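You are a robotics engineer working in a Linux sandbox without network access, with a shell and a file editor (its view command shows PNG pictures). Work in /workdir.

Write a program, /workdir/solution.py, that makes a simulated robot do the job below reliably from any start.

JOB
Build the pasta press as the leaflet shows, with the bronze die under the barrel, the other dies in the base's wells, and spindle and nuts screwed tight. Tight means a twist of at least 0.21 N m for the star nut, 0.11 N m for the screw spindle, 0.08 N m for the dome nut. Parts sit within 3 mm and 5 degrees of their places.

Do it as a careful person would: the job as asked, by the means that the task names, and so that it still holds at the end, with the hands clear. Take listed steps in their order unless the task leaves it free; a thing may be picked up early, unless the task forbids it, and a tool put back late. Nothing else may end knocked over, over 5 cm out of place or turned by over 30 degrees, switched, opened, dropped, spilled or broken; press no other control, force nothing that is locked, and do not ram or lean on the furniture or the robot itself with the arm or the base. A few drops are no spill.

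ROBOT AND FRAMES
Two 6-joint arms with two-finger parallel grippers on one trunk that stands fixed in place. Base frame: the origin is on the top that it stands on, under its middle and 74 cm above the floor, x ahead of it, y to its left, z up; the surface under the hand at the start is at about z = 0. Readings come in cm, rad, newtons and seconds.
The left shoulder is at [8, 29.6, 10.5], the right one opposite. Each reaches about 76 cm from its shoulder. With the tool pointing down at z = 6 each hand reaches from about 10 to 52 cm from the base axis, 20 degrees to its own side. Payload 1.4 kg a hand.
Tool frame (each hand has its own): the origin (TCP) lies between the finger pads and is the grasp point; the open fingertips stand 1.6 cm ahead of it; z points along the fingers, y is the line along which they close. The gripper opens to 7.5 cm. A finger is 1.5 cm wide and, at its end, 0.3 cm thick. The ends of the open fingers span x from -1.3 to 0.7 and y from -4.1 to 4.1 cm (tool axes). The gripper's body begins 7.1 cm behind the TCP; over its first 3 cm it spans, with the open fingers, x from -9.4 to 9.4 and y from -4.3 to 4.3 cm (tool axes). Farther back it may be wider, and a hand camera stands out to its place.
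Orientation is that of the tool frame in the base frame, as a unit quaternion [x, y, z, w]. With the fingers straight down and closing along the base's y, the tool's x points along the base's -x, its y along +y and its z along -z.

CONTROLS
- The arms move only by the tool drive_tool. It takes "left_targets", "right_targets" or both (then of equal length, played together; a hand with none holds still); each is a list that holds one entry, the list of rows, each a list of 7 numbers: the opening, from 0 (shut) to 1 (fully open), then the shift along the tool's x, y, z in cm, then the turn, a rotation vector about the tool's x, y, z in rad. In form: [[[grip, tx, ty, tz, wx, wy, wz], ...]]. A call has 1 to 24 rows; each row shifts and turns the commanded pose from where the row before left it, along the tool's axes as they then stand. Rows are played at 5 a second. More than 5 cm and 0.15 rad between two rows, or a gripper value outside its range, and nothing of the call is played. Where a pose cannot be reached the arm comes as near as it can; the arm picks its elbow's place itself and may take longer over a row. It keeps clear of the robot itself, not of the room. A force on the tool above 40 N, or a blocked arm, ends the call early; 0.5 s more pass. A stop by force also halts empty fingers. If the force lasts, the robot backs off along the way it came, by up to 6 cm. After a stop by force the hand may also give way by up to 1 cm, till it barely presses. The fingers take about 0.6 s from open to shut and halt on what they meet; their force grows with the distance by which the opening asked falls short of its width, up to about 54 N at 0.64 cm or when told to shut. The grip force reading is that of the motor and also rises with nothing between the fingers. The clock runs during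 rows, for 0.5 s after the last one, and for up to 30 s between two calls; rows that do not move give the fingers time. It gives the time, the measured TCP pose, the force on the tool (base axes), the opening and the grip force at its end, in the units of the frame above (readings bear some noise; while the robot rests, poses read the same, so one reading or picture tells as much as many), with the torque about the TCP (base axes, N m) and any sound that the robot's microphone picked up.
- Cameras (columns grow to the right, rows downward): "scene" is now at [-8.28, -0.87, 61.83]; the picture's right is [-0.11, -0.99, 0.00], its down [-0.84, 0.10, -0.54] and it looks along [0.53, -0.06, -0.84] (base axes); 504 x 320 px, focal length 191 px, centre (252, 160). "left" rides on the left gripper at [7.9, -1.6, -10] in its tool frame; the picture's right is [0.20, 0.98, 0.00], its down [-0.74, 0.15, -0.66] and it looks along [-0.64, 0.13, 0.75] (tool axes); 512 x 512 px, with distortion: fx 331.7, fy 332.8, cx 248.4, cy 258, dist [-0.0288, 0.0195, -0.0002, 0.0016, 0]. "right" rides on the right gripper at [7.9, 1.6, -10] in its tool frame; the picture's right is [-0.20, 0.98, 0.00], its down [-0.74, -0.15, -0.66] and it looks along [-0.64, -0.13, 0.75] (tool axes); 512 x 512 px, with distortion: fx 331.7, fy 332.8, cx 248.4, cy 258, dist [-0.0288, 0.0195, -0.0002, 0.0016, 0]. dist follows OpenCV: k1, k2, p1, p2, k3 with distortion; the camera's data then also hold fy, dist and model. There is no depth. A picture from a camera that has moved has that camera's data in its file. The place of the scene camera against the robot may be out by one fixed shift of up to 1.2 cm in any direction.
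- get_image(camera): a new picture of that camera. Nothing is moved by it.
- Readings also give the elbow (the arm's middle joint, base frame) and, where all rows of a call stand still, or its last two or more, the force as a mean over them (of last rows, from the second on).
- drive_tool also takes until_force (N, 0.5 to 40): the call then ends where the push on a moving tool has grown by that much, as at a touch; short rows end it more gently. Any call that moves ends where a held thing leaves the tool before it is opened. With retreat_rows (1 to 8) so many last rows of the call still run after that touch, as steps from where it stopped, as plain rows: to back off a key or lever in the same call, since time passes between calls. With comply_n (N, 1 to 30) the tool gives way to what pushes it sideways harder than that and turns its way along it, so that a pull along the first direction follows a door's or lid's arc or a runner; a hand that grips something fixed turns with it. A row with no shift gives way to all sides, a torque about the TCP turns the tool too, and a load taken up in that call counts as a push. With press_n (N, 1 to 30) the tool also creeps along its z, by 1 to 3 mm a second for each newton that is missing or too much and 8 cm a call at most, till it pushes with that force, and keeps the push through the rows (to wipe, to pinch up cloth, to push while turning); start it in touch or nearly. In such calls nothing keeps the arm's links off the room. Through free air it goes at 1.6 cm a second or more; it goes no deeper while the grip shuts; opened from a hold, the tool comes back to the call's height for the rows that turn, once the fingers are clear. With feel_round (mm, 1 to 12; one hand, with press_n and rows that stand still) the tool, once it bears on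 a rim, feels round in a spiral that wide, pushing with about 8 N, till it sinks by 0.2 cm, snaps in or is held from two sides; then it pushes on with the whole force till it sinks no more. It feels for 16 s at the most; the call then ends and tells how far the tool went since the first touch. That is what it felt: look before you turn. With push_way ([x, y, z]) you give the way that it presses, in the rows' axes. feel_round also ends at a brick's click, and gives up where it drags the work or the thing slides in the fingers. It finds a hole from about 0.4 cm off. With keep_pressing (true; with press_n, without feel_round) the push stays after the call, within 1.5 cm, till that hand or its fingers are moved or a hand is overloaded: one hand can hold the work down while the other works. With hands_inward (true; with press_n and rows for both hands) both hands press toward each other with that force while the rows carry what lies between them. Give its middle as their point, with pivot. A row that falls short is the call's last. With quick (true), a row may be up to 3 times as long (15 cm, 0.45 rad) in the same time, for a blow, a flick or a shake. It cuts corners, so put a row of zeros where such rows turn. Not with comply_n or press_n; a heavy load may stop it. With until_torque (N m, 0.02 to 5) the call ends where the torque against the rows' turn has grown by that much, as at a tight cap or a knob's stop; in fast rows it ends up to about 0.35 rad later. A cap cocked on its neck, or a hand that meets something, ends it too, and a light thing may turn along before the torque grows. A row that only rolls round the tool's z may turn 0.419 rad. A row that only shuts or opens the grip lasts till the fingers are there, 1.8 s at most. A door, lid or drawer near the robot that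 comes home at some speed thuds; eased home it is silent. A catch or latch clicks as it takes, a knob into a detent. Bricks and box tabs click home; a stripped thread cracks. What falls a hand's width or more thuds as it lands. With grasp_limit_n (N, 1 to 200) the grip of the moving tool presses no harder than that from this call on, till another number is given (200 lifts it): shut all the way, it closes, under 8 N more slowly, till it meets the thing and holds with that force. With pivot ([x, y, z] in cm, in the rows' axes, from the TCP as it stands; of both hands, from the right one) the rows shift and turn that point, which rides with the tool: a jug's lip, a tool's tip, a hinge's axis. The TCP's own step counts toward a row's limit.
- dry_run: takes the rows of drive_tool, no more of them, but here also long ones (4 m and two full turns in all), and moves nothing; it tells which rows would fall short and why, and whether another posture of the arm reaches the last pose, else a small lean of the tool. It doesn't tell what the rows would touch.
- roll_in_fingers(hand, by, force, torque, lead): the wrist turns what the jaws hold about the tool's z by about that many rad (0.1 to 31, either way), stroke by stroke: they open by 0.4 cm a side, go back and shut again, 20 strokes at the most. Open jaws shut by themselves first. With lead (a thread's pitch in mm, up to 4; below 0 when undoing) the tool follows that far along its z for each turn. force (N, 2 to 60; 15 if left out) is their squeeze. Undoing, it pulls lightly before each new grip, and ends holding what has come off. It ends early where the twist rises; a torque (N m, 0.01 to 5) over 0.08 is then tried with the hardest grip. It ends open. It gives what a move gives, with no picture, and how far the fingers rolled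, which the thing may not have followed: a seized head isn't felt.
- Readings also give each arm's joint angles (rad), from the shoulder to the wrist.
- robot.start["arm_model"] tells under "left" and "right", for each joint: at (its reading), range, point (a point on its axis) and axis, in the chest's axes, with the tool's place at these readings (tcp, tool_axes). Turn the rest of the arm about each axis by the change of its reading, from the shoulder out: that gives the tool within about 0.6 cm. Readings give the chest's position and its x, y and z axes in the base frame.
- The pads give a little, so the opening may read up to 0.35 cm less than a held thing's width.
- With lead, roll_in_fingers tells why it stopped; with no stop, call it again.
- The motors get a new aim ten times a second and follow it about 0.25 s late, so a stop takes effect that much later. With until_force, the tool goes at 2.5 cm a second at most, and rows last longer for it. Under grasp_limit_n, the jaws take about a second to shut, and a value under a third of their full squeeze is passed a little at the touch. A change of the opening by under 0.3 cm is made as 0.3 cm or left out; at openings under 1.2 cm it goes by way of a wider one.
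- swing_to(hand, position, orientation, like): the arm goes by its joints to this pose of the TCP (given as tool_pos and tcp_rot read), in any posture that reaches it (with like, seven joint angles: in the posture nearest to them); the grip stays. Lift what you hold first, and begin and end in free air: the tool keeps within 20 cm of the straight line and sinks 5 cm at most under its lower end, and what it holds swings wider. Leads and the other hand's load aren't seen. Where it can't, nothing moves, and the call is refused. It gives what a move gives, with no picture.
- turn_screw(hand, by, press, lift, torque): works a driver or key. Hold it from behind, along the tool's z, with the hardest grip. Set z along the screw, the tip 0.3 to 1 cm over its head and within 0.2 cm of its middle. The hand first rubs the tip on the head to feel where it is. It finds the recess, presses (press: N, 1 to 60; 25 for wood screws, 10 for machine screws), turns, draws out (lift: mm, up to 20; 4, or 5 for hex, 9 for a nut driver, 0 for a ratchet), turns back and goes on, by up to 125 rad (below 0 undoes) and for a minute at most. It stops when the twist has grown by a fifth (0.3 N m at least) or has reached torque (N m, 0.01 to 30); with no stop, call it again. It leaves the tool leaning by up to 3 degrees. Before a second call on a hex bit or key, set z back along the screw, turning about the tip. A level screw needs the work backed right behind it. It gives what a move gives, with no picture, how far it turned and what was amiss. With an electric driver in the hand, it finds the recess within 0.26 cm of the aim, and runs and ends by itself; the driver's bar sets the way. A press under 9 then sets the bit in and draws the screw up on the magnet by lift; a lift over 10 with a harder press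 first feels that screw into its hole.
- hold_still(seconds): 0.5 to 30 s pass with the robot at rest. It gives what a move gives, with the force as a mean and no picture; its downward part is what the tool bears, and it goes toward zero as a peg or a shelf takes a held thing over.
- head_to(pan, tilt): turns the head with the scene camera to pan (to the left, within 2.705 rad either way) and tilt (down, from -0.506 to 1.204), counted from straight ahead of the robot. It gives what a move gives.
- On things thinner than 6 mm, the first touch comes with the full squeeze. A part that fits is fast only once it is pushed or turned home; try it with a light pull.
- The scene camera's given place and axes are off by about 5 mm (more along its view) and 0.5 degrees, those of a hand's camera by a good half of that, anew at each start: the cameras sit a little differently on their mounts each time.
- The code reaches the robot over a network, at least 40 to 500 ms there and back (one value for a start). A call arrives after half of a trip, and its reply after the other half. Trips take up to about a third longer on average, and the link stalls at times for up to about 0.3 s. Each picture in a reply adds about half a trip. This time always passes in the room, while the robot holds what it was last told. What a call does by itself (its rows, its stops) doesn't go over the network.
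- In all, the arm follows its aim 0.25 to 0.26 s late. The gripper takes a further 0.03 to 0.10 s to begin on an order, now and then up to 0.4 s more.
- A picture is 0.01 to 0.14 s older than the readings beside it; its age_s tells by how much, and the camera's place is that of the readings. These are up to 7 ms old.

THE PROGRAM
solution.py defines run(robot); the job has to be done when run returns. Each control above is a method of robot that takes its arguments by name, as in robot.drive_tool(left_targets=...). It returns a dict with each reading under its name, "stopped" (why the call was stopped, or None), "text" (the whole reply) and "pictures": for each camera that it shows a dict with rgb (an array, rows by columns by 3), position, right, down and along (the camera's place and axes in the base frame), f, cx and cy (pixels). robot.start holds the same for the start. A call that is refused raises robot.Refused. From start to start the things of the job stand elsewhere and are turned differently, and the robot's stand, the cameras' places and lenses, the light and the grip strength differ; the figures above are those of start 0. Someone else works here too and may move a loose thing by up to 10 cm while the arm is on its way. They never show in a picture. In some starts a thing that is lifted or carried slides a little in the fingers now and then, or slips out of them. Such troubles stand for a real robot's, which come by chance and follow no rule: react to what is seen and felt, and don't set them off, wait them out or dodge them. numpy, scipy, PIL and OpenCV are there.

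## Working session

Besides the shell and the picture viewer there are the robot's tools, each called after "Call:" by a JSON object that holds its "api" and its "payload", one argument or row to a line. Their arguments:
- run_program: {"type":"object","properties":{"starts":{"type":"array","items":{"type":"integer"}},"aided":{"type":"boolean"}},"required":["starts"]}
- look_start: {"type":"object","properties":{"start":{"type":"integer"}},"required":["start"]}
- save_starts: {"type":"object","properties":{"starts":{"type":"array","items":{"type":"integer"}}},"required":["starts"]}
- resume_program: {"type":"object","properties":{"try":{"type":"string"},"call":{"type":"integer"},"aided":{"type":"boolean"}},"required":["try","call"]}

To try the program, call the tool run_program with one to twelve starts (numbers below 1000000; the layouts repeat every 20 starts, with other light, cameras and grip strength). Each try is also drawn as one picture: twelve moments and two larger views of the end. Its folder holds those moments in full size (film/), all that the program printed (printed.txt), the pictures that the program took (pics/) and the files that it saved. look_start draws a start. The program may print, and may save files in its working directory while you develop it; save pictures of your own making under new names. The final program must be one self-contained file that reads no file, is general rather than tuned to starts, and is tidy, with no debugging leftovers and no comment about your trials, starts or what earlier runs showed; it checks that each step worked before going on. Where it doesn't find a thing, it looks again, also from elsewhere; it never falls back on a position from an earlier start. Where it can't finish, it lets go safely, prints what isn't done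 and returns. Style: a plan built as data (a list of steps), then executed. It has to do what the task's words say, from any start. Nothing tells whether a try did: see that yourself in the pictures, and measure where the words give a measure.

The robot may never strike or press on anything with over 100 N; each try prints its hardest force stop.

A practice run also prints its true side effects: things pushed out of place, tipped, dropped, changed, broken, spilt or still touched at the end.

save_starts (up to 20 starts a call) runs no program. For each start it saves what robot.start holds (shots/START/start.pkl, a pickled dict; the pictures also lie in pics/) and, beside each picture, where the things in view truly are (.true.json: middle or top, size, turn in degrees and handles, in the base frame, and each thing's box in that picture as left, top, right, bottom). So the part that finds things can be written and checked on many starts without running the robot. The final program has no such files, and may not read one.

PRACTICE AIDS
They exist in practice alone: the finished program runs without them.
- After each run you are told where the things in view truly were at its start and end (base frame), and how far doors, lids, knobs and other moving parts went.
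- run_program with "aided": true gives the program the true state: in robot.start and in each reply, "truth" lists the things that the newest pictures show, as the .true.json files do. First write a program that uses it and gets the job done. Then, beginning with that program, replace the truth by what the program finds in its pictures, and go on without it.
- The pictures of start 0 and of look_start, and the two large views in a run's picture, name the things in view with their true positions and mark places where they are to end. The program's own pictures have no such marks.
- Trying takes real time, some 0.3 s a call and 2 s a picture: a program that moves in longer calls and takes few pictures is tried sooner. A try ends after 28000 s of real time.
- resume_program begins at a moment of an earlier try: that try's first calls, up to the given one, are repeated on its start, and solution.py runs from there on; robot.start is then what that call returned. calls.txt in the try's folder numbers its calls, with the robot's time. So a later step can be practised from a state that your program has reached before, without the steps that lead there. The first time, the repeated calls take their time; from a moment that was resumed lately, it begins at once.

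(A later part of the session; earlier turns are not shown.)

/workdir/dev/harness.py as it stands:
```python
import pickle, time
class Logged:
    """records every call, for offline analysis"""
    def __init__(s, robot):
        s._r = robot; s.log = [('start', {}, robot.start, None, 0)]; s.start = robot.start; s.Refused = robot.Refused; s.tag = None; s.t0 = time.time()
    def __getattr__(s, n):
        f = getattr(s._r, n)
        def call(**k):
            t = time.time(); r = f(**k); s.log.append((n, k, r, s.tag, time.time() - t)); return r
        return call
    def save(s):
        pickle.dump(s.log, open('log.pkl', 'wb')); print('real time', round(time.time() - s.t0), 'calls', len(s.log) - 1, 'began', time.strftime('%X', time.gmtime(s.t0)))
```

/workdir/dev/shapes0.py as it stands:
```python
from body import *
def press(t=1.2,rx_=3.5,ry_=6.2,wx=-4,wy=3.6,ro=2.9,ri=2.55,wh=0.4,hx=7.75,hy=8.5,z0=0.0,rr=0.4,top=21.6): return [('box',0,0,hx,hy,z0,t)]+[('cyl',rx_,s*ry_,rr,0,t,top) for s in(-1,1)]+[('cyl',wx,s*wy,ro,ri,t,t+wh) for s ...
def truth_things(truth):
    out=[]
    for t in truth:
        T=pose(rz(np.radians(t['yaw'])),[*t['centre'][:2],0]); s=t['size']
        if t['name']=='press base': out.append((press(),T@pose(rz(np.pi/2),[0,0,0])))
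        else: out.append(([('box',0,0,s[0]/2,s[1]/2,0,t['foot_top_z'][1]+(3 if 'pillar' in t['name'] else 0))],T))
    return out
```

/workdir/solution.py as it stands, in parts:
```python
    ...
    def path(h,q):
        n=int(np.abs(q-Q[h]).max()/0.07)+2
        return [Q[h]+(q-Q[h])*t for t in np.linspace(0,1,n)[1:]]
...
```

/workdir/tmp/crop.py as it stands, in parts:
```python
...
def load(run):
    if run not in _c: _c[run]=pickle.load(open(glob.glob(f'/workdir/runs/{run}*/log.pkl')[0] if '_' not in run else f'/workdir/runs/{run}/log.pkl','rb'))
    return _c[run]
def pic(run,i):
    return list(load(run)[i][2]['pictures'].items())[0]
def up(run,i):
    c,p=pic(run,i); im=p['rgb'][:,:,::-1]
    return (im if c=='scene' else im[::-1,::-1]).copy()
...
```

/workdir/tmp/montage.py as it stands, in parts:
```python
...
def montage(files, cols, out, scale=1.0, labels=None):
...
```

```bash
cd /workdir && ls -la . dev tmp runs && cat solution.py
```

```text
.:
total 40
drwxr-xr-x  8 agent agent 4096 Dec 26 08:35 .
drwxr-xr-x 22 root  root  4096 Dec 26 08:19 ..
drwxr-xr-x  3 agent agent 4096 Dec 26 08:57 dev
drwxr-xr-x  2 agent agent 4096 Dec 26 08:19 pics
drwxr-xr-x 16 agent agent 4096 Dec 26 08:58 runs
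drwxr-xr-x 22 agent agent 4096 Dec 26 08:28 shots
-rw-r--r--  1 agent agent 2826 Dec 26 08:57 solution.py
drwxr-xr-x  3 agent agent 4096 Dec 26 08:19 start0
drwxr-xr-x  2 agent agent 4096 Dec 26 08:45 tmp

dev:
total 52
drwxr-xr-x 3 agent agent  4096 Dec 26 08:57 .
drwxr-xr-x 8 agent agent  4096 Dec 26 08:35 ..
drwxr-xr-x 2 agent agent  4096 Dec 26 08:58 __pycache__
-rw-r--r-- 1 agent agent  2965 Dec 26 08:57 body.py
-rw-r--r-- 1 agent agent   793 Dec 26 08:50 draw.py
-rw-r--r-- 1 agent agent   651 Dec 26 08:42 harness.py
-rw-r--r-- 1 agent agent  2323 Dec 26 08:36 kin.py
-rw-r--r-- 1 agent agent   769 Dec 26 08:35 kin0.py
-rw-r--r-- 1 agent agent   598 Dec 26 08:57 shapes0.py
-rw-r--r-- 1 agent agent 12401 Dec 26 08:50 vis.py

runs:
total 64
drwxr-xr-x 16 agent agent 4096 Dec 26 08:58 .
drwxr-xr-x  8 agent agent 4096 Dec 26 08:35 ..
drwxr-xr-x  3 agent agent 4096 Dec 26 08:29 002_start1
drwxr-xr-x  4 agent agent 4096 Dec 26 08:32 003_start1
drwxr-xr-x  4 agent agent 4096 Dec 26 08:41 004_start1
drwxr-xr-x  4 agent agent 4096 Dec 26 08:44 005_start1
drwxr-xr-x  4 agent agent 4096 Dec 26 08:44 005_start21
drwxr-xr-x  4 agent agent 4096 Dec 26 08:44 005_start41
drwxr-xr-x  4 agent agent 4096 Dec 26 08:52 006_start41
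drwxr-xr-x  4 agent agent 4096 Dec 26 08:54 007_start41
drwxr-xr-x  4 agent agent 4096 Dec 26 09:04 008_start1
drwxr-xr-x  4 agent agent 4096 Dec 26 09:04 008_start13
drwxr-xr-x  4 agent agent 4096 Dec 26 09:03 008_start21
drwxr-xr-x  4 agent agent 4096 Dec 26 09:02 008_start40
drwxr-xr-x  4 agent agent 4096 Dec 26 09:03 008_start6
drwxr-xr-x  4 agent agent 4096 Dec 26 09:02 008_start9

tmp:
total 5616
drwxr-xr-x 2 agent agent    4096 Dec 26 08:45 .
drwxr-xr-x 8 agent agent    4096 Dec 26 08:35 ..
-rw-r--r-- 1 agent agent 1517624 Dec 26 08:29 a.png
-rw-r--r-- 1 agent agent     668 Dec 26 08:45 crop.py
-rw-r--r-- 1 agent agent 1544172 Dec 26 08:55 m0.png
-rw-r--r-- 1 agent agent 2665443 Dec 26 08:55 m1.png
-rw-r--r-- 1 agent agent     669 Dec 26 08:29 montage.py
-rw-r--r-- 1 agent agent    1712 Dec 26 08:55 t.py
import sys; sys.path.insert(0,'/workdir/dev')
from shapes0 import *
from harness import Logged
def run(robot):
    robot=Logged(robot)
    try: go(robot)
    finally: robot.save()
def go(robot):
    rng=np.random.default_rng(int(robot.start['pictures']['scene']['f']*10))
    C={h:readT(robot.start,h) for h in SIDE}; Q={h:readq(robot.start,h) for h in SIDE}
    things=truth_things(robot.start['truth']); P=things[0][1]
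    things.append(([('box',35,0,22,100,0,30)],P)); things.append(([('cyl',-3,0,8,0,0,70)],np.eye(4)))
    things+=[([('cyl',6,y,6,0,0,13)],np.eye(4)) for y in (-30,30)]
    def clear(h,q):
        T=fk(h,q); B=hand_balls(h,7.5); B[:,:3]=apply(T,B[:,:3]); A=arm_balls(h,q)
        o='left' if h=='right' else 'right'; O=np.concatenate([arm_balls(o,Q[o]),A[:12]]); 
        d=(np.linalg.norm(B[::5,None,:3]-O[None,:,:3],axis=2)-O[:,3]).min()
        return min(clearance(np.concatenate([B,A[12:]]),things),(B[:,2]-B[:,3]).min()-3,d-1)
    def path(h,q):
        n=int(np.abs(q-Q[h]).max()/0.07)+2
        return [Q[h]+(q-Q[h])*t for t in np.linspace(0,1,n)[1:]]
    def move(h,q,g=1.0):
        Ts=[fk(h,x) for x in path(h,q)]+[fk(h,q)]*2
        for i in range(0,len(Ts),24):
            S=Ts[i:i+24]; r=robot.drive_tool(**{h+'_targets':[rows(C[h],S,[g]*len(S))]}); C[h]=S[-1]
            if r['stopped'] or 'reach' in r['text']: print(r['stopped'],[k for k in r if 'reach' in k])
        Q[h]=q
    park={h:ik(h,tool([22,-42*SIDE[h],26],-30*SIDE[h],40)) for h in SIDE}
    for h in SIDE:
        p=C[h][:3,3]; az=np.degrees(np.arctan2(p[1]+30*SIDE[h],p[0]-6))
        move(h,ik(h,tool(p+[0,0,3],az,5))); move(h,ik(h,tool(p+[0,0,9],az,25))); move(h,park[h])
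        robot.get_image(camera=h)
    robot.get_image(camera='scene')
    corners=apply(P,np.array([[x,y,1.2] for x in (-7.7,7.7) for y in (-8.5,8.5)]+[[3.5,6.2,12],[3.5,-6.2,12]]))
    for h in SIDE:
        v=View(robot.start['pictures'][h]); X=inv(readT(robot.start,h))@v.T; n=0
        for k in range(20000):
            az=rng.uniform(-110,110); d=rng.uniform(4,26); a=np.radians(az+rng.uniform(-25,25))
            T=tool(P[:3,3]+[-d*np.cos(a),-d*np.sin(a),rng.uniform(6,30)],az,rng.uniform(0,60)); q=ik(h,T)
            if margin(q)<0.1: continue
            v.T=T@X; uv=v.project(corners)
            if ((uv>5)&(uv<[507,400])).all(1).sum()<5: continue
            if np.abs(q-Q[h]).max()>1.6 or any(clear(h,x)<2.5 for x in path(h,q)[::-2]): continue
            move(h,q,rng.choice([1.0,0.0])); robot.get_image(camera=h); n+=1
            if n==22: break
        for k in range(3000):
            q=Q[h]+rng.normal(0,0.4,6)*(k>0)
            if margin(q)>0.1 and all(clear(h,x)>2.5 for x in path(h,q)) and all(clear(h,q+(park[h]-q)*t)>2.5 for t in np.linspace(0,1,20)):
                move(h,q); move(h,park[h]); break
        print(h,n)
```

```bash
cd /workdir && cat dev/kin.py dev/vis.py
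```

```text
import numpy as np
from scipy.spatial.transform import Rotation as Rot
SIDE = {'left': -1.0, 'right': 1.0}
LO = np.array([-2.583, -1.536, 0.035, -1.536, 0.035, -2.059])
HI = np.array([3.019, 2.059, 3.054, 1.536, 3.107, 2.059])
DOWN = np.diag([-1.0, 1.0, -1.0])
def rx(a): c, s = np.cos(a), np.sin(a); return np.array([[1, 0, 0], [0, c, -s], [0, s, c]])
def ry(a): c, s = np.cos(a), np.sin(a); return np.array([[c, 0, s], [0, 1, 0], [-s, 0, c]])
def rz(a): c, s = np.cos(a), np.sin(a); return np.array([[c, -s, 0], [s, c, 0], [0, 0, 1]])
def pose(R, p):
    T = np.eye(4); T[:3, :3] = R; T[:3, 3] = p; return T
def inv(T): return pose(T[:3, :3].T, -T[:3, :3].T @ T[:3, 3])
def tool(p, az, tilt):
    return pose(rz(np.radians(az)) @ ry(-np.radians(tilt)) @ DOWN, p)
def chain(h, q):
    s = SIDE[h]
    R1 = rz(s * q[0]); p1 = np.array([6, -30 * s, 10.5]); p2 = p1 + 2 * R1[:, 0]
    R2 = R1 @ ry(q[1]); p3 = p2 + 26.4 * R2[:, 2]
    R3 = R1 @ ry(q[1] + q[2] - np.pi / 2); p4 = p3 + R3 @ [24.5, 0, 6]
    R4 = R1 @ ry(q[1] + q[2] + q[3] - np.pi); p5 = p4 - 7.4 * R4[:, 2]
    R = R4 @ rx(-s * (q[4] - np.pi / 2)) @ rz(-s * q[5]) @ DOWN
    T = pose(R, p5 + R @ [4.4, 0, 16.63])
    axes = np.array([[0, 0, s], R1[:, 1], R1[:, 1], R1[:, 1], -s * R4[:, 0], s * R[:, 2]])
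    return T, np.array([p1, p2, p3, p4, p5, p5]), axes
def fk(h, q): return chain(h, q)[0]
def ik(h, T):
    s = SIDE[h]; R = T[:3, :3]
    p5 = T[:3, 3] - R @ [4.4, 0, 16.63] - [6, -30 * s, 10.5]
    a1 = np.arctan2(p5[1], p5[0])
    M = rz(-a1) @ R @ DOWN
    pitch = np.arctan2(M[0, 2], M[2, 2]); a5 = np.arcsin(np.clip(M[1, 2], -1, 1)); a6 = -np.arctan2(M[1, 0], M[1, 1])
    r = np.hypot(p5[0], p5[1]) - 2 + 7.4 * np.sin(pitch); z = p5[2] + 7.4 * np.cos(pitch)
    L1, L2 = 26.4, np.hypot(24.5, 6)
    c = (r * r + z * z - L1 * L1 - L2 * L2) / (2 * L1 * L2)
    if abs(c) > 1: return None
    e = np.arccos(c)
    q2 = np.arctan2(r, z) - np.arctan2(L2 * np.sin(e), L1 + L2 * c); q3 = e + np.arctan2(6, 24.5)
    return np.array([s * a1, q2, q3, pitch + np.pi - q2 - q3, s * a5 + np.pi / 2, s * a6])
def margin(q): return -9 if q is None else min((q - LO).min(), (HI - q).min())
def readq(r, h): return np.array(r[h + '_joint angles'])[[0, 1, 3, 4, 5, 6]]
def readT(r, h): return pose(Rot.from_quat(r[h + '_tcp_rot']).as_matrix(), r[h + '_tool_pos'])
import cv2
from kin import *

def skew(v):
    z = np.zeros(len(v))
    return np.stack([z, -v[:, 2], v[:, 1], v[:, 2], z, -v[:, 0], -v[:, 1], v[:, 0], z], 1).reshape(-1, 3, 3)
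def apply(T, P): return P @ T[:3, :3].T + T[:3, 3]
def nudge(T, d, pivot):
    R = Rot.from_rotvec(d[3:]).as_matrix()
    return pose(R @ T[:3, :3], R @ (T[:3, 3] - pivot) + pivot + d[:3])

class View:
    def __init__(self, pic):
        self.rgb = pic['rgb']
        R = np.column_stack([pic['right'], pic['down'], pic['along']])
        self.T = pose(Rot.from_matrix(R).as_matrix(), pic['position'])
        self.f = np.array([pic['f'], pic.get('fy', pic['f'])])
        self.c = np.array([pic['cx'], pic['cy']]) - 0.5
        self.dist = np.array(pic.get('dist', np.zeros(5)))
        self.free = np.ones(self.rgb.shape[:2], np.uint8)
        self.img = cv2.GaussianBlur(self.rgb.astype(np.float32), (0, 0), 0.7)
        self.maps = None
    def project(self, P, T=None):
        C = apply(inv(self.T if T is None else T), P)
        z = np.maximum(C[..., 2], 0.5)
        x, y = np.clip(C[..., 0] / z, -3, 3), np.clip(C[..., 1] / z, -3, 3)
        k1, k2, p1, p2, _ = self.dist
        r2 = x * x + y * y; g = 1 + k1 * r2 + k2 * r2 * r2
        u = np.stack([x * g + 2 * p1 * x * y + p2 * (r2 + 2 * x * x), y * g + p1 * (r2 + 2 * y * y) + 2 * p2 * x * y], -1)
        return np.where(C[..., 2:] > 0.5, u * self.f + self.c, -999)
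    def ray(self, uv):
        K = np.array([[self.f[0], 0, self.c[0]], [0, self.f[1], self.c[1]], [0, 0, 1]])
        xy = cv2.undistortPoints(np.array(uv, float).reshape(-1, 1, 2), K, self.dist)[:, 0]
        return np.column_stack([xy, np.ones(len(xy))]) @ self.T[:3, :3].T
    def on_plane(self, uv, z):
        d = self.ray(uv)
        return self.T[:3, 3] + d * ((z - self.T[2, 3]) / d[:, 2:])
    def sees(self, uv):
        h, w = self.free.shape
        ok = (uv[..., 0] > 3) & (uv[..., 0] < w - 4) & (uv[..., 1] > 3) & (uv[..., 1] < h - 4)
        return ok & (self.free[np.clip(uv[..., 1], 0, h - 1).astype(int), np.clip(uv[..., 0], 0, w - 1).astype(int)] > 0)
    def edge_maps(self):
        if self.maps is None:
            img = cv2.GaussianBlur(self.img, (0, 0), 0.7)
            gx, gy = cv2.Sobel(img, -1, 1, 0, scale=1 / 8), cv2.Sobel(img, -1, 0, 1, scale=1 / 8)
            a, b = (gx * gx - gy * gy).sum(2), 2 * (gx * gy).sum(2)
            m = np.sqrt(np.hypot(a, b)); angle = np.arctan2(b, a)
            v, u = np.indices(m.shape, np.float32); du, dv = np.cos(angle / 2), np.sin(angle / 2)
            ridge = (m >= cv2.remap(m, u + du, v + dv, cv2.INTER_LINEAR)) & (m >= cv2.remap(m, u - du, v - dv, cv2.INTER_LINEAR))
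            self.floor = 2.0 * float(np.median(m)) + 1.5
            w = ridge * (m * m / (m * m + self.floor ** 2)) * self.free
            ab = np.dstack([w * np.cos(angle), w * np.sin(angle)]).astype(np.float32)
            self.maps = {s: cv2.GaussianBlur(ab, (0, 0), s) * (2.5 * s) for s in (1, 2, 4)}
        return self.maps

def inside(solid, P, grow=0.0):
    return distance(solid, P) < grow
def distance(solid, P):
    kind, x, y, a, b, z0, z1 = solid[:7]
    dz = np.maximum(z0 - P[..., 2], P[..., 2] - z1)
    if kind == 'box':
        dx, dy = np.abs(P[..., 0] - x) - a, np.abs(P[..., 1] - y) - b
        dr = np.hypot(np.maximum(dx, 0), np.maximum(dy, 0)) + np.minimum(np.maximum(dx, dy), 0)
    else:
        r = np.hypot(P[..., 0] - x, P[..., 1] - y)
        dr = np.maximum(r - a, b - r) if b else r - a
    return np.hypot(np.maximum(dr, 0), np.maximum(dz, 0)) + np.minimum(np.maximum(dr, dz), 0)

def blocked(solid, P, eye, shrink):
    kind, x, y, a, b, z0, z1 = solid[:7]
    D = eye - P; D = np.where(np.abs(D) < 1e-9, 1e-9, D); O = P - [x, y, 0]
    def slab(k, lo, hi):
        s, t = (lo - O[:, k]) / D[:, k], (hi - O[:, k]) / D[:, k]
        return np.minimum(s, t), np.maximum(s, t)
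    def tube(r):
        A = D[:, 0] ** 2 + D[:, 1] ** 2; B = O[:, 0] * D[:, 0] + O[:, 1] * D[:, 1]
        root = np.sqrt(np.maximum(B * B - A * (O[:, 0] ** 2 + O[:, 1] ** 2 - r * r), 0))
        return (-B - root) / A, (-B + root) / A
    lo, hi = slab(2, z0 + shrink, z1 - shrink)
    spans = [slab(0, shrink - a, a - shrink), slab(1, shrink - b, b - shrink)] if kind == 'box' else [tube(a - shrink)]
    for s, t in spans + [(0, 1)]:
        lo, hi = np.maximum(lo, s), np.minimum(hi, t)
    hit = lo < hi
    if kind != 'box' and b:
        s, t = tube(b + shrink)
        hit &= ~((s <= lo) & (t >= hi))
    return hit

def outline(shape, eye, step):
    """Points, tangents on the edges of a shape as seen from eye (shape frame)."""
    out = []
    def circle(x, y, r, z, side, up):
        t = np.linspace(0, 2 * np.pi, int(np.clip(2 * np.pi * r / step, 12, 72)), endpoint=False)
        n = np.column_stack([np.cos(t), np.sin(t), 0 * t])
        out.append((n * r + [x, y, z], n[:, [1, 0, 2]] * [-1, 1, 0], n * side + [0, 0, up]))
    def line(p, q, probe):
        p, q = np.array(p, float), np.array(q, float)
        n = int(np.clip(np.linalg.norm(q - p) / step, 1, 40)); t = (np.arange(n)[:, None] + 0.5) / n
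        out.append((p + t * (q - p), np.tile((q - p) / np.linalg.norm(q - p), (n, 1)), np.tile(probe, (n, 1))))
    for kind, x, y, a, b, z0, z1 in shape:
        if kind == 'box':
            for s in (-1, 1):
                for z, up in ((z0, 1), (z1, -1)):
                    line([x - a, y + s * b, z], [x + a, y + s * b, z], [0, s, up])
                    line([x + s * a, y - b, z], [x + s * a, y + b, z], [s, 0, up])
                for t in (-1, 1):
                    line([x + s * a, y + t * b, z0], [x + s * a, y + t * b, z1], [s, t, 0])
        elif kind == 'cyl':
            for z, up in ((z0, 1), (z1, -1)):
                circle(x, y, a, z, 1, up)
                if b: circle(x, y, b, z, -1, up)
            d = eye[:2] - [x, y]
            for s in (-1, 1):
                t = np.arctan2(d[1], d[0]) + s * np.arccos(min(1, a / np.hypot(*d)))
                n = np.array([np.cos(t), np.sin(t), 0])
                line(n * a + [x, y, z0], n * a + [x, y, z1], n)
        elif kind == 'hole':
            circle(x, y, a, z1, 0, 1)
        elif kind == 'torus':
            t = np.linspace(0, 2 * np.pi, 60, endpoint=False); n = np.column_stack([np.cos(t), np.sin(t), 0 * t])
            C = n * (a + b) / 2 + [x, y, (z0 + z1) / 2]; along = n[:, [1, 0, 2]] * [-1, 1, 0]
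            side = np.cross(along, eye - C); side /= np.linalg.norm(side, axis=1)[:, None]
            for s in (-1, 1): out.append((C + s * side * (a - b) / 2, along, s * side))
        elif kind == 'dome':
            C = np.array([x, y, z1 - a]); w = (eye - C) / np.linalg.norm(eye - C)
            u = np.cross(w, [0, 0, 1]); u /= np.linalg.norm(u); v = np.cross(u, w)
            t = np.linspace(0.1, np.pi - 0.1, 20)[:, None]; n = np.cos(t) * u + np.sin(t) * v
            out.append((C + a * n, np.cos(t) * v - np.sin(t) * u, n))
    P, D, probe = (np.concatenate(c) for c in zip(*out))
    keep = np.ones(len(P), bool)
    for solid in shape:
        if solid[0] in ('box', 'cyl'):
            keep &= ~inside(solid, P + 0.04 * probe) & ~blocked(solid, P, eye, 0.02)
    return P[keep], D[keep]

def edges(view, shape, T, others=(), spacing=4):
    """World points, pixels and pixel normals of the visible edges of a shape at pose T."""
    eye = view.T[:3, 3]
    P, D = outline(shape, apply(inv(T), eye), spacing * np.linalg.norm(eye - T[:3, 3]) / view.f[0])
    P, D = apply(T, P), D @ T[:3, :3].T
    uv = view.project(P); t = view.project(P + 0.01 * D) - uv
    size = np.linalg.norm(t, axis=1)
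    keep = view.sees(uv) & (size > 0.002 * view.f[0] / np.linalg.norm(P - eye, axis=1))
    for other, To in others:
        Q, e = apply(inv(To), P), apply(inv(To), eye)
        for solid in other:
            if solid[0] != 'hole': keep &= ~blocked(solid, Q, e, 0.02)
    t = t[keep] / size[keep, None]
    return P[keep], uv[keep], t[:, ::-1] * [-1, 1]

def motion(view, P, pivot):
    """Pixel motion (n, 2, 6) of world points under a small shift and turn about pivot."""
    C = apply(inv(view.T), P); z = C[:, 2]
    J = np.zeros((len(P), 2, 3)); J[:, 0, 0] = view.f[0] / z; J[:, 1, 1] = view.f[1] / z
    J[:, :, 2] = -C[:, :2] * view.f / z[:, None] ** 2
    J = J @ view.T[:3, :3].T
    return np.concatenate([J, -J @ skew(P - pivot)], 2)

def profiles(view, uv, n, reach):
    """Colour change along each normal, at half-pixel steps."""
    s = np.arange(-reach - 0.5, reach + 0.75, 0.5); acc = 0
    for k in (-1.5, 0, 1.5):
        X = (uv[:, None] + s[None, :, None] * n[:, None] + k * (n[:, ::-1] * [-1, 1])[:, None]).astype(np.float32)
        acc = acc + cv2.remap(view.img, X[..., 0], X[..., 1], cv2.INTER_CUBIC, borderMode=cv2.BORDER_REPLICATE) / 3
    return s[1:-1], np.linalg.norm(acc[:, 2:] - acc[:, :-2], axis=2)

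def peaks(view, uv, n, reach):
    """Offsets and weights of the edges found along each normal."""
    s, g = profiles(view, uv, n, reach)
    a, b, c = g[:, :-2], g[:, 1:-1], g[:, 2:]
    top = (b > a) & (b >= c)
    view.edge_maps()
    w = top * b * b / (b * b + view.floor ** 2) * (0.35 + 0.65 * b / (g.max(1, keepdims=True) + 1e-6))
    return s[1:-1] + 0.25 * (a - c) / np.minimum(a - 2 * b + c, -1e-6) * top, w

def search(view, shape, T, spread, pivot, others=(), count=3, rng=np.random.default_rng(1)):
    """Best moves of a shape, drawn from a Gaussian with the 6 x k factor spread."""
    P, uv, n = edges(view, shape, T, others, 5)
    if len(P) < 8: return []
    pick = rng.permutation(len(P))[:160]; P, uv, n = P[pick], uv[pick], n[pick]
    J = motion(view, P, pivot) @ spread
    k = spread.shape[1]; Jf = J.reshape(-1, k).astype(np.float32)
    H = np.einsum('nik,nil->kl', J, J) / len(P)
    val, vec = np.linalg.eigh(H)
    ang = np.column_stack([n[:, 0] ** 2 - n[:, 1] ** 2, 2 * n[:, 0] * n[:, 1]]).astype(np.float32)
    uv = uv.astype(np.float32)
    def score(Z, s):
        X = uv + (Z.astype(np.float32) @ Jf.T).reshape(len(Z), -1, 2)
        ab = cv2.remap(view.edge_maps()[s], X[..., 0], X[..., 1], cv2.INTER_LINEAR)
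        return np.minimum((ab * ang).sum(2), 0.8).mean(1) - 0.004 * (Z * Z).sum(1)
    wide = np.sqrt(np.maximum(val, 1e-9))
    Z = rng.standard_normal((int(np.clip(12 * np.prod(np.maximum(wide / 4, 1)), 200, 12000)), k)) * 1.3; Z[0] = 0
    for s, keep, jitter in ((4, 40, 4), (4, 30, 3), (2, 24, 2), (2, 16, 1.5), (2, 12, 1), (1, 8, 0.8), (1, 6, 0.5), (1, count, 0)):
        S = score(Z, s); order = np.argsort(-S); Y = (Z @ vec) * wide; best = []
        while len(order) and len(best) < keep:
            best.append(order[0]); order = order[np.linalg.norm(Y[order] - Y[order[0]], axis=1) > 1.5 * s + 1]
        Z, S = Z[best], S[best]
        if jitter:
            step = (rng.standard_normal((len(Z), 30, k)) * np.minimum(jitter / wide, 0.6)) @ vec.T
            step[:, 0] = 0
            Z = (Z[:, None] + step).reshape(-1, k)
    return [(sc, spread @ z) for sc, z in zip(S, Z)]

def refine(view, shape, T, spread, pivot, start=None, others=(), rounds=(4, 3, 3)):
    """Subpixel fit of a shape's pose; gives the move, the share of edge points matched and their number."""
    z = np.zeros(spread.shape[1]) if start is None else np.linalg.lstsq(spread, start, rcond=None)[0]
    share, count, H = 0.0, 0, np.eye(len(z))
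    for i, reach in enumerate(rounds):
        d = spread @ z
        P, uv, n = edges(view, shape, nudge(T, d, pivot), others)
        if len(P) < 8: return d, 0.0, 0, H
        J = np.einsum('ni,nij->nj', n, motion(view, P, pivot + d[:3])) @ spread
        at, w = peaks(view, uv, n, reach); dz = np.zeros(len(z))
        for sigma in ((1.5, 1.2, 1.0, 0.8) if i == 0 else (0.9, 0.7, 0.7, 0.7)):
            p = w * np.exp(-0.5 * ((at - (J @ dz)[:, None]) / sigma) ** 2)
            total = p.sum(1); weight = total / (total + 0.15) / 1.2 ** 2
            target = (p * at).sum(1) / (total + 1e-9)
            H = (J.T * weight) @ J + np.eye(len(z))
            dz = np.linalg.solve(H, J.T @ (weight * target) - z)
        z = z + dz; share, count = float(np.mean(np.minimum(total / 0.6, 1))), len(P)
    return spread @ z, share, count, H

def locate(view, shape, T, spread, pivot, others=()):
    fits = [refine(view, shape, T, spread, pivot, d, others) for _, d in search(view, shape, T, spread, pivot, others)]
    return max(fits, key=lambda f: f[1]) if fits else (np.zeros(6), 0.0, 0, None)
```

```bash
cd /workdir && cat dev/body.py dev/shapes0.py dev/draw.py dev/harness.py tmp/montage.py tmp/crop.py
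```

```text
from vis import *

def lattice(corners, step):
    """Points over the faces of a block given by its eight corners (2 x 2 x 2 x 3)."""
    C = np.array(corners, float)
    n = [int(np.ceil(np.linalg.norm(np.diff(C, axis=k), axis=3).max() / step)) + 1 for k in range(3)]
    U = np.stack(np.meshgrid(*[np.linspace(0, 1, m) for m in n], indexing='ij'), -1).reshape(-1, 3)
    U = U[((U == 0) | (U == 1)).any(1)]
    W = np.stack([1 - U, U], 2)
    return np.einsum('ni,nj,nk,ijkc->nc', W[:, 0], W[:, 1], W[:, 2], C)

# Cuts through a finger: z along the tool, x of the back edge, thickness.
FINGER = [(1.6, -0.9, 0.3), (-1.0, -2.8, 0.75), (-4.9, -6.8, 2.5), (-6.8, -9.0, 2.6)]
FINGER_BLOCKS = [np.array([[[[x, y, z] for x in (0.3, back)] for y in (0, thick)] for z, back, thick in pair]) for pair in zip(FINGER, FINGER[1:])]
RAIL_BLOCK = np.array([[[[x, y, z] for x in (0.4, -9.0)] for y in (-4.3, 4.3)] for z in (-6.0, -9.3)])
FINGER_POINTS = np.concatenate([lattice(b, s) for b, s in zip(FINGER_BLOCKS, (0.7, 1.1, 1.4))])
RAIL_POINTS = lattice(RAIL_BLOCK, 1.5)

def hand_balls(h, width):
    """The hand as balls (x, y, z, radius) in the tool frame."""
    s = SIDE[h]
    fingers = np.concatenate([(FINGER_POINTS + [0, width / 2, 0]) * [1, k, 1] for k in (-1, 1)] + [RAIL_POINTS])
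    motor = [[-4.4, 0, z, 3.0] for z in (-10, -12, -14, -16.5)] + [[-8.5, 0, -11, 1.8]]
    stalk = [[x, s * 1.6 * (x + 4.4) / 13, -11.5, 0.9] for x in np.arange(-1, 8, 1.2)] + [[8.7, s * 1.7, -10.9, 1.9]]
    return np.concatenate([np.column_stack([fingers, np.zeros(len(fingers))]), motor, stalk])

def arm_balls(h, q):
    """Upper arm, forearm and wrist as balls in the base frame."""
    T, J, A = chain(h, q)
    def run(a, b, r, n): return np.column_stack([a + np.linspace(0, 1, n)[:, None] * (b - a), np.full(n, r)])
    out = A[4] * -SIDE[h]
    return np.concatenate([run(J[1], J[2], 4.2, 8), run(J[2], J[3], 4.4, 9), run(J[3], J[4], 3.6, 3), run(J[4] + 5 * out, J[4] + 7 * out, 3.6, 2)])

def hide_hand(view, tool_pose, width, grow=5):
    for block in [(b + [0, width / 2, 0]) * [1, k, 1] for b in FINGER_BLOCKS for k in (-1, 1)] + [RAIL_BLOCK, RAIL_BLOCK - [0, 0, 2]]:
        hull = cv2.convexHull(np.round(view.project(apply(tool_pose, block.reshape(-1, 3)))).astype(np.int32))
        cv2.fillConvexPoly(view.free, hull, 0)
        cv2.polylines(view.free, [hull], True, 0, grow)
    view.maps = None

def clearance(balls, things):
    """Least distance between balls in the base frame and things given as (shape, pose)."""
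    best = 99.0
    for shape, T in things:
        P = apply(inv(T), balls[:, :3])
        for solid in shape:
            if solid[0] != 'hole': best = min(best, (distance(solid, P) - balls[:, 3]).min())
    return best

def rows(A, poses, grips):
    out = []
    for B, g in zip(poses, grips):
        D = inv(A) @ B
        out.append([float(g)] + D[:3, 3].tolist() + Rot.from_matrix(D[:3, :3]).as_rotvec().tolist()); A = B
    return out
from body import *
def press(t=1.2,rx_=3.5,ry_=6.2,wx=-4,wy=3.6,ro=2.9,ri=2.55,wh=0.4,hx=7.75,hy=8.5,z0=0.0,rr=0.4,top=21.6): return [('box',0,0,hx,hy,z0,t)]+[('cyl',rx_,s*ry_,rr,0,t,top) for s in(-1,1)]+[('cyl',wx,s*wy,ro,ri,t,t+wh) for s in (-1,1)]
def truth_things(truth):
    out=[]
    for t in truth:
        T=pose(rz(np.radians(t['yaw'])),[*t['centre'][:2],0]); s=t['size']
        if t['name']=='press base': out.append((press(),T@pose(rz(np.pi/2),[0,0,0])))
        else: out.append(([('box',0,0,s[0]/2,s[1]/2,0,t['foot_top_z'][1]+(3 if 'pillar' in t['name'] else 0))],T))
    return out
from vis import *
def draw(view, items, scale=2, box=None, flip=True):
    im = cv2.resize(view.rgb[:, :, ::-1], None, fx=scale, fy=scale, interpolation=cv2.INTER_CUBIC)
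    for k, (shape, T) in enumerate(items):
        P, uv, n = edges(view, shape, T, [o for j, o in enumerate(items) if j != k])
        for u in (uv + 0.5) * scale - 0.5:
            cv2.circle(im, (int(u[0] * 16), int(u[1] * 16)), 14, [(0, 255, 0), (255, 255, 0), (255, 0, 255)][k % 3], -1, cv2.LINE_AA, 4)
    if box is not None:
        x, y, w = box; im = cv2.copyMakeBorder(im, *[int(w * scale)] * 4, cv2.BORDER_CONSTANT)
        x, y, w = int((x + w) * scale), int((y + w) * scale), int(w * scale / 2); im = im[y - w:y + w, x - w:x + w]
    return (im[::-1, ::-1] if flip and view.rgb.shape[0] == 512 else im).copy()
import pickle, time
class Logged:
    """records every call, for offline analysis"""
    def __init__(s, robot):
        s._r = robot; s.log = [('start', {}, robot.start, None, 0)]; s.start = robot.start; s.Refused = robot.Refused; s.tag = None; s.t0 = time.time()
    def __getattr__(s, n):
        f = getattr(s._r, n)
        def call(**k):
            t = time.time(); r = f(**k); s.log.append((n, k, r, s.tag, time.time() - t)); return r
        return call
    def save(s):
        pickle.dump(s.log, open('log.pkl', 'wb')); print('real time', round(time.time() - s.t0), 'calls', len(s.log) - 1, 'began', time.strftime('%X', time.gmtime(s.t0)))
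import sys, cv2, numpy as np
def montage(files, cols, out, scale=1.0, labels=None):
    ims=[cv2.imread(f) if isinstance(f,str) else f for f in files]
    ims=[cv2.resize(i,None,fx=scale,fy=scale,interpolation=cv2.INTER_CUBIC if scale>1 else cv2.INTER_AREA) for i in ims]
    h=max(i.shape[0] for i in ims); w=max(i.shape[1] for i in ims)
    rows=(len(ims)+cols-1)//cols
    M=np.zeros((rows*h,cols*w,3),np.uint8)
    for k,i in enumerate(ims):
        r,c=divmod(k,cols); M[r*h:r*h+i.shape[0],c*w:c*w+i.shape[1]]=i
        lab=labels[k] if labels else str(k)
        cv2.putText(M,lab,(c*w+4,r*h+16),cv2.FONT_HERSHEY_SIMPLEX,0.5,(0,255,255),1)
    cv2.imwrite(out,M)
import sys,glob,pickle; sys.path.insert(0,'/workdir/tmp')
from montage import *
_c={}
def load(run):
    if run not in _c: _c[run]=pickle.load(open(glob.glob(f'/workdir/runs/{run}*/log.pkl')[0] if '_' not in run else f'/workdir/runs/{run}/log.pkl','rb'))
    return _c[run]
def pic(run,i):
    return list(load(run)[i][2]['pictures'].items())[0]
def up(run,i):
    c,p=pic(run,i); im=p['rgb'][:,:,::-1]
    return (im if c=='scene' else im[::-1,::-1]).copy()
def crop(run,i,x,y,w,size=400):
    im=up(run,i); im=cv2.copyMakeBorder(im,w,w,w,w,cv2.BORDER_CONSTANT)
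    return cv2.resize(im[y+w-w//2:y+w+w//2,x+w-w//2:x+w+w//2],(size,size),interpolation=cv2.INTER_CUBIC)
```

View /workdir/start0/pics/000_scene.png

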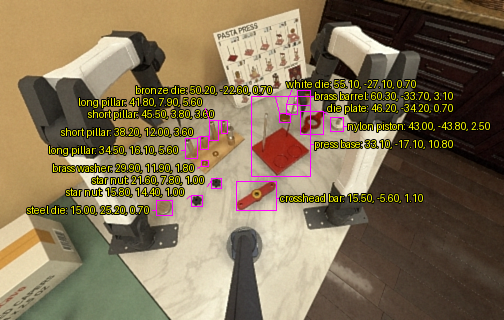

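```bash
cd /workdir && for r in runs/008*; do echo $r; cat $r/printed.txt | head -20; done; cat > tmp/t.py <<'E'
import sys; sys.path[:0]=['/workdir/dev','/workdir/tmp']
from crop import *
L=load('008_start21')
idx=[i for i,l in enumerate(L) if l[0]=='get_image']
print(len(idx), L[idx[3]][2].keys(), L[idx[3]][2]['pictures'].keys())
print({k:v for k,v in pic('008_start21',idx[3])[1].items() if k!='rgb'})
print(L[0][2]['truth'][0])
montage([up('008_start21',i) for i in idx[3:27]],6,'tmp/m0.png',0.6,[str(i) for i in idx[3:27]])
E
python3 tmp/t.py
```

```text
runs/008_start1
left 22
right 22
real time 349 calls 103 began 08:58:05
runs/008_start13
left 22
right 22
real time 368 calls 102 began 08:58:07
runs/008_start21
left 22
right 22
real time 295 calls 103 began 08:58:48
runs/008_start40
left 0
right 22
real time 221 calls 55 began 08:58:07
runs/008_start6
left 22
right 22
real time 336 calls 103 began 08:58:05
runs/008_start9
None ['left hand out of reach, approached as far as the arm can']
left 22
right 0
real time 204 calls 58 began 08:58:55
47 dict_keys(['stopped', 'text', 'taken', 'truth', 'pictures']) dict_keys(['left'])
{'position': array([22.  , 31.03, 22.97]), 'right': array([ 0.8482,  0.5215, -0.0919]), 'down': array([ 0.2338, -0.213 ,  0.9487]), 'along': array([ 0.4752, -0.8262, -0.3026]), 'f': 331.7, 'cx': 248.4, 'cy': 258.0, 'fy': 332.8, 'dist': array([-0.0288,  0.0195, -0.0002,  0.0016,  0.    ]), 'model': 'radial', 'age_s': 0.019}
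{'name': 'press base', 'centre': [31.0, 10.1, 10.8], 'size': [17.0, 15.5, 21.6], 'yaw': -87.0, 'tilt': 0, 'foot_top_z': [0.0, 21.6]}
```

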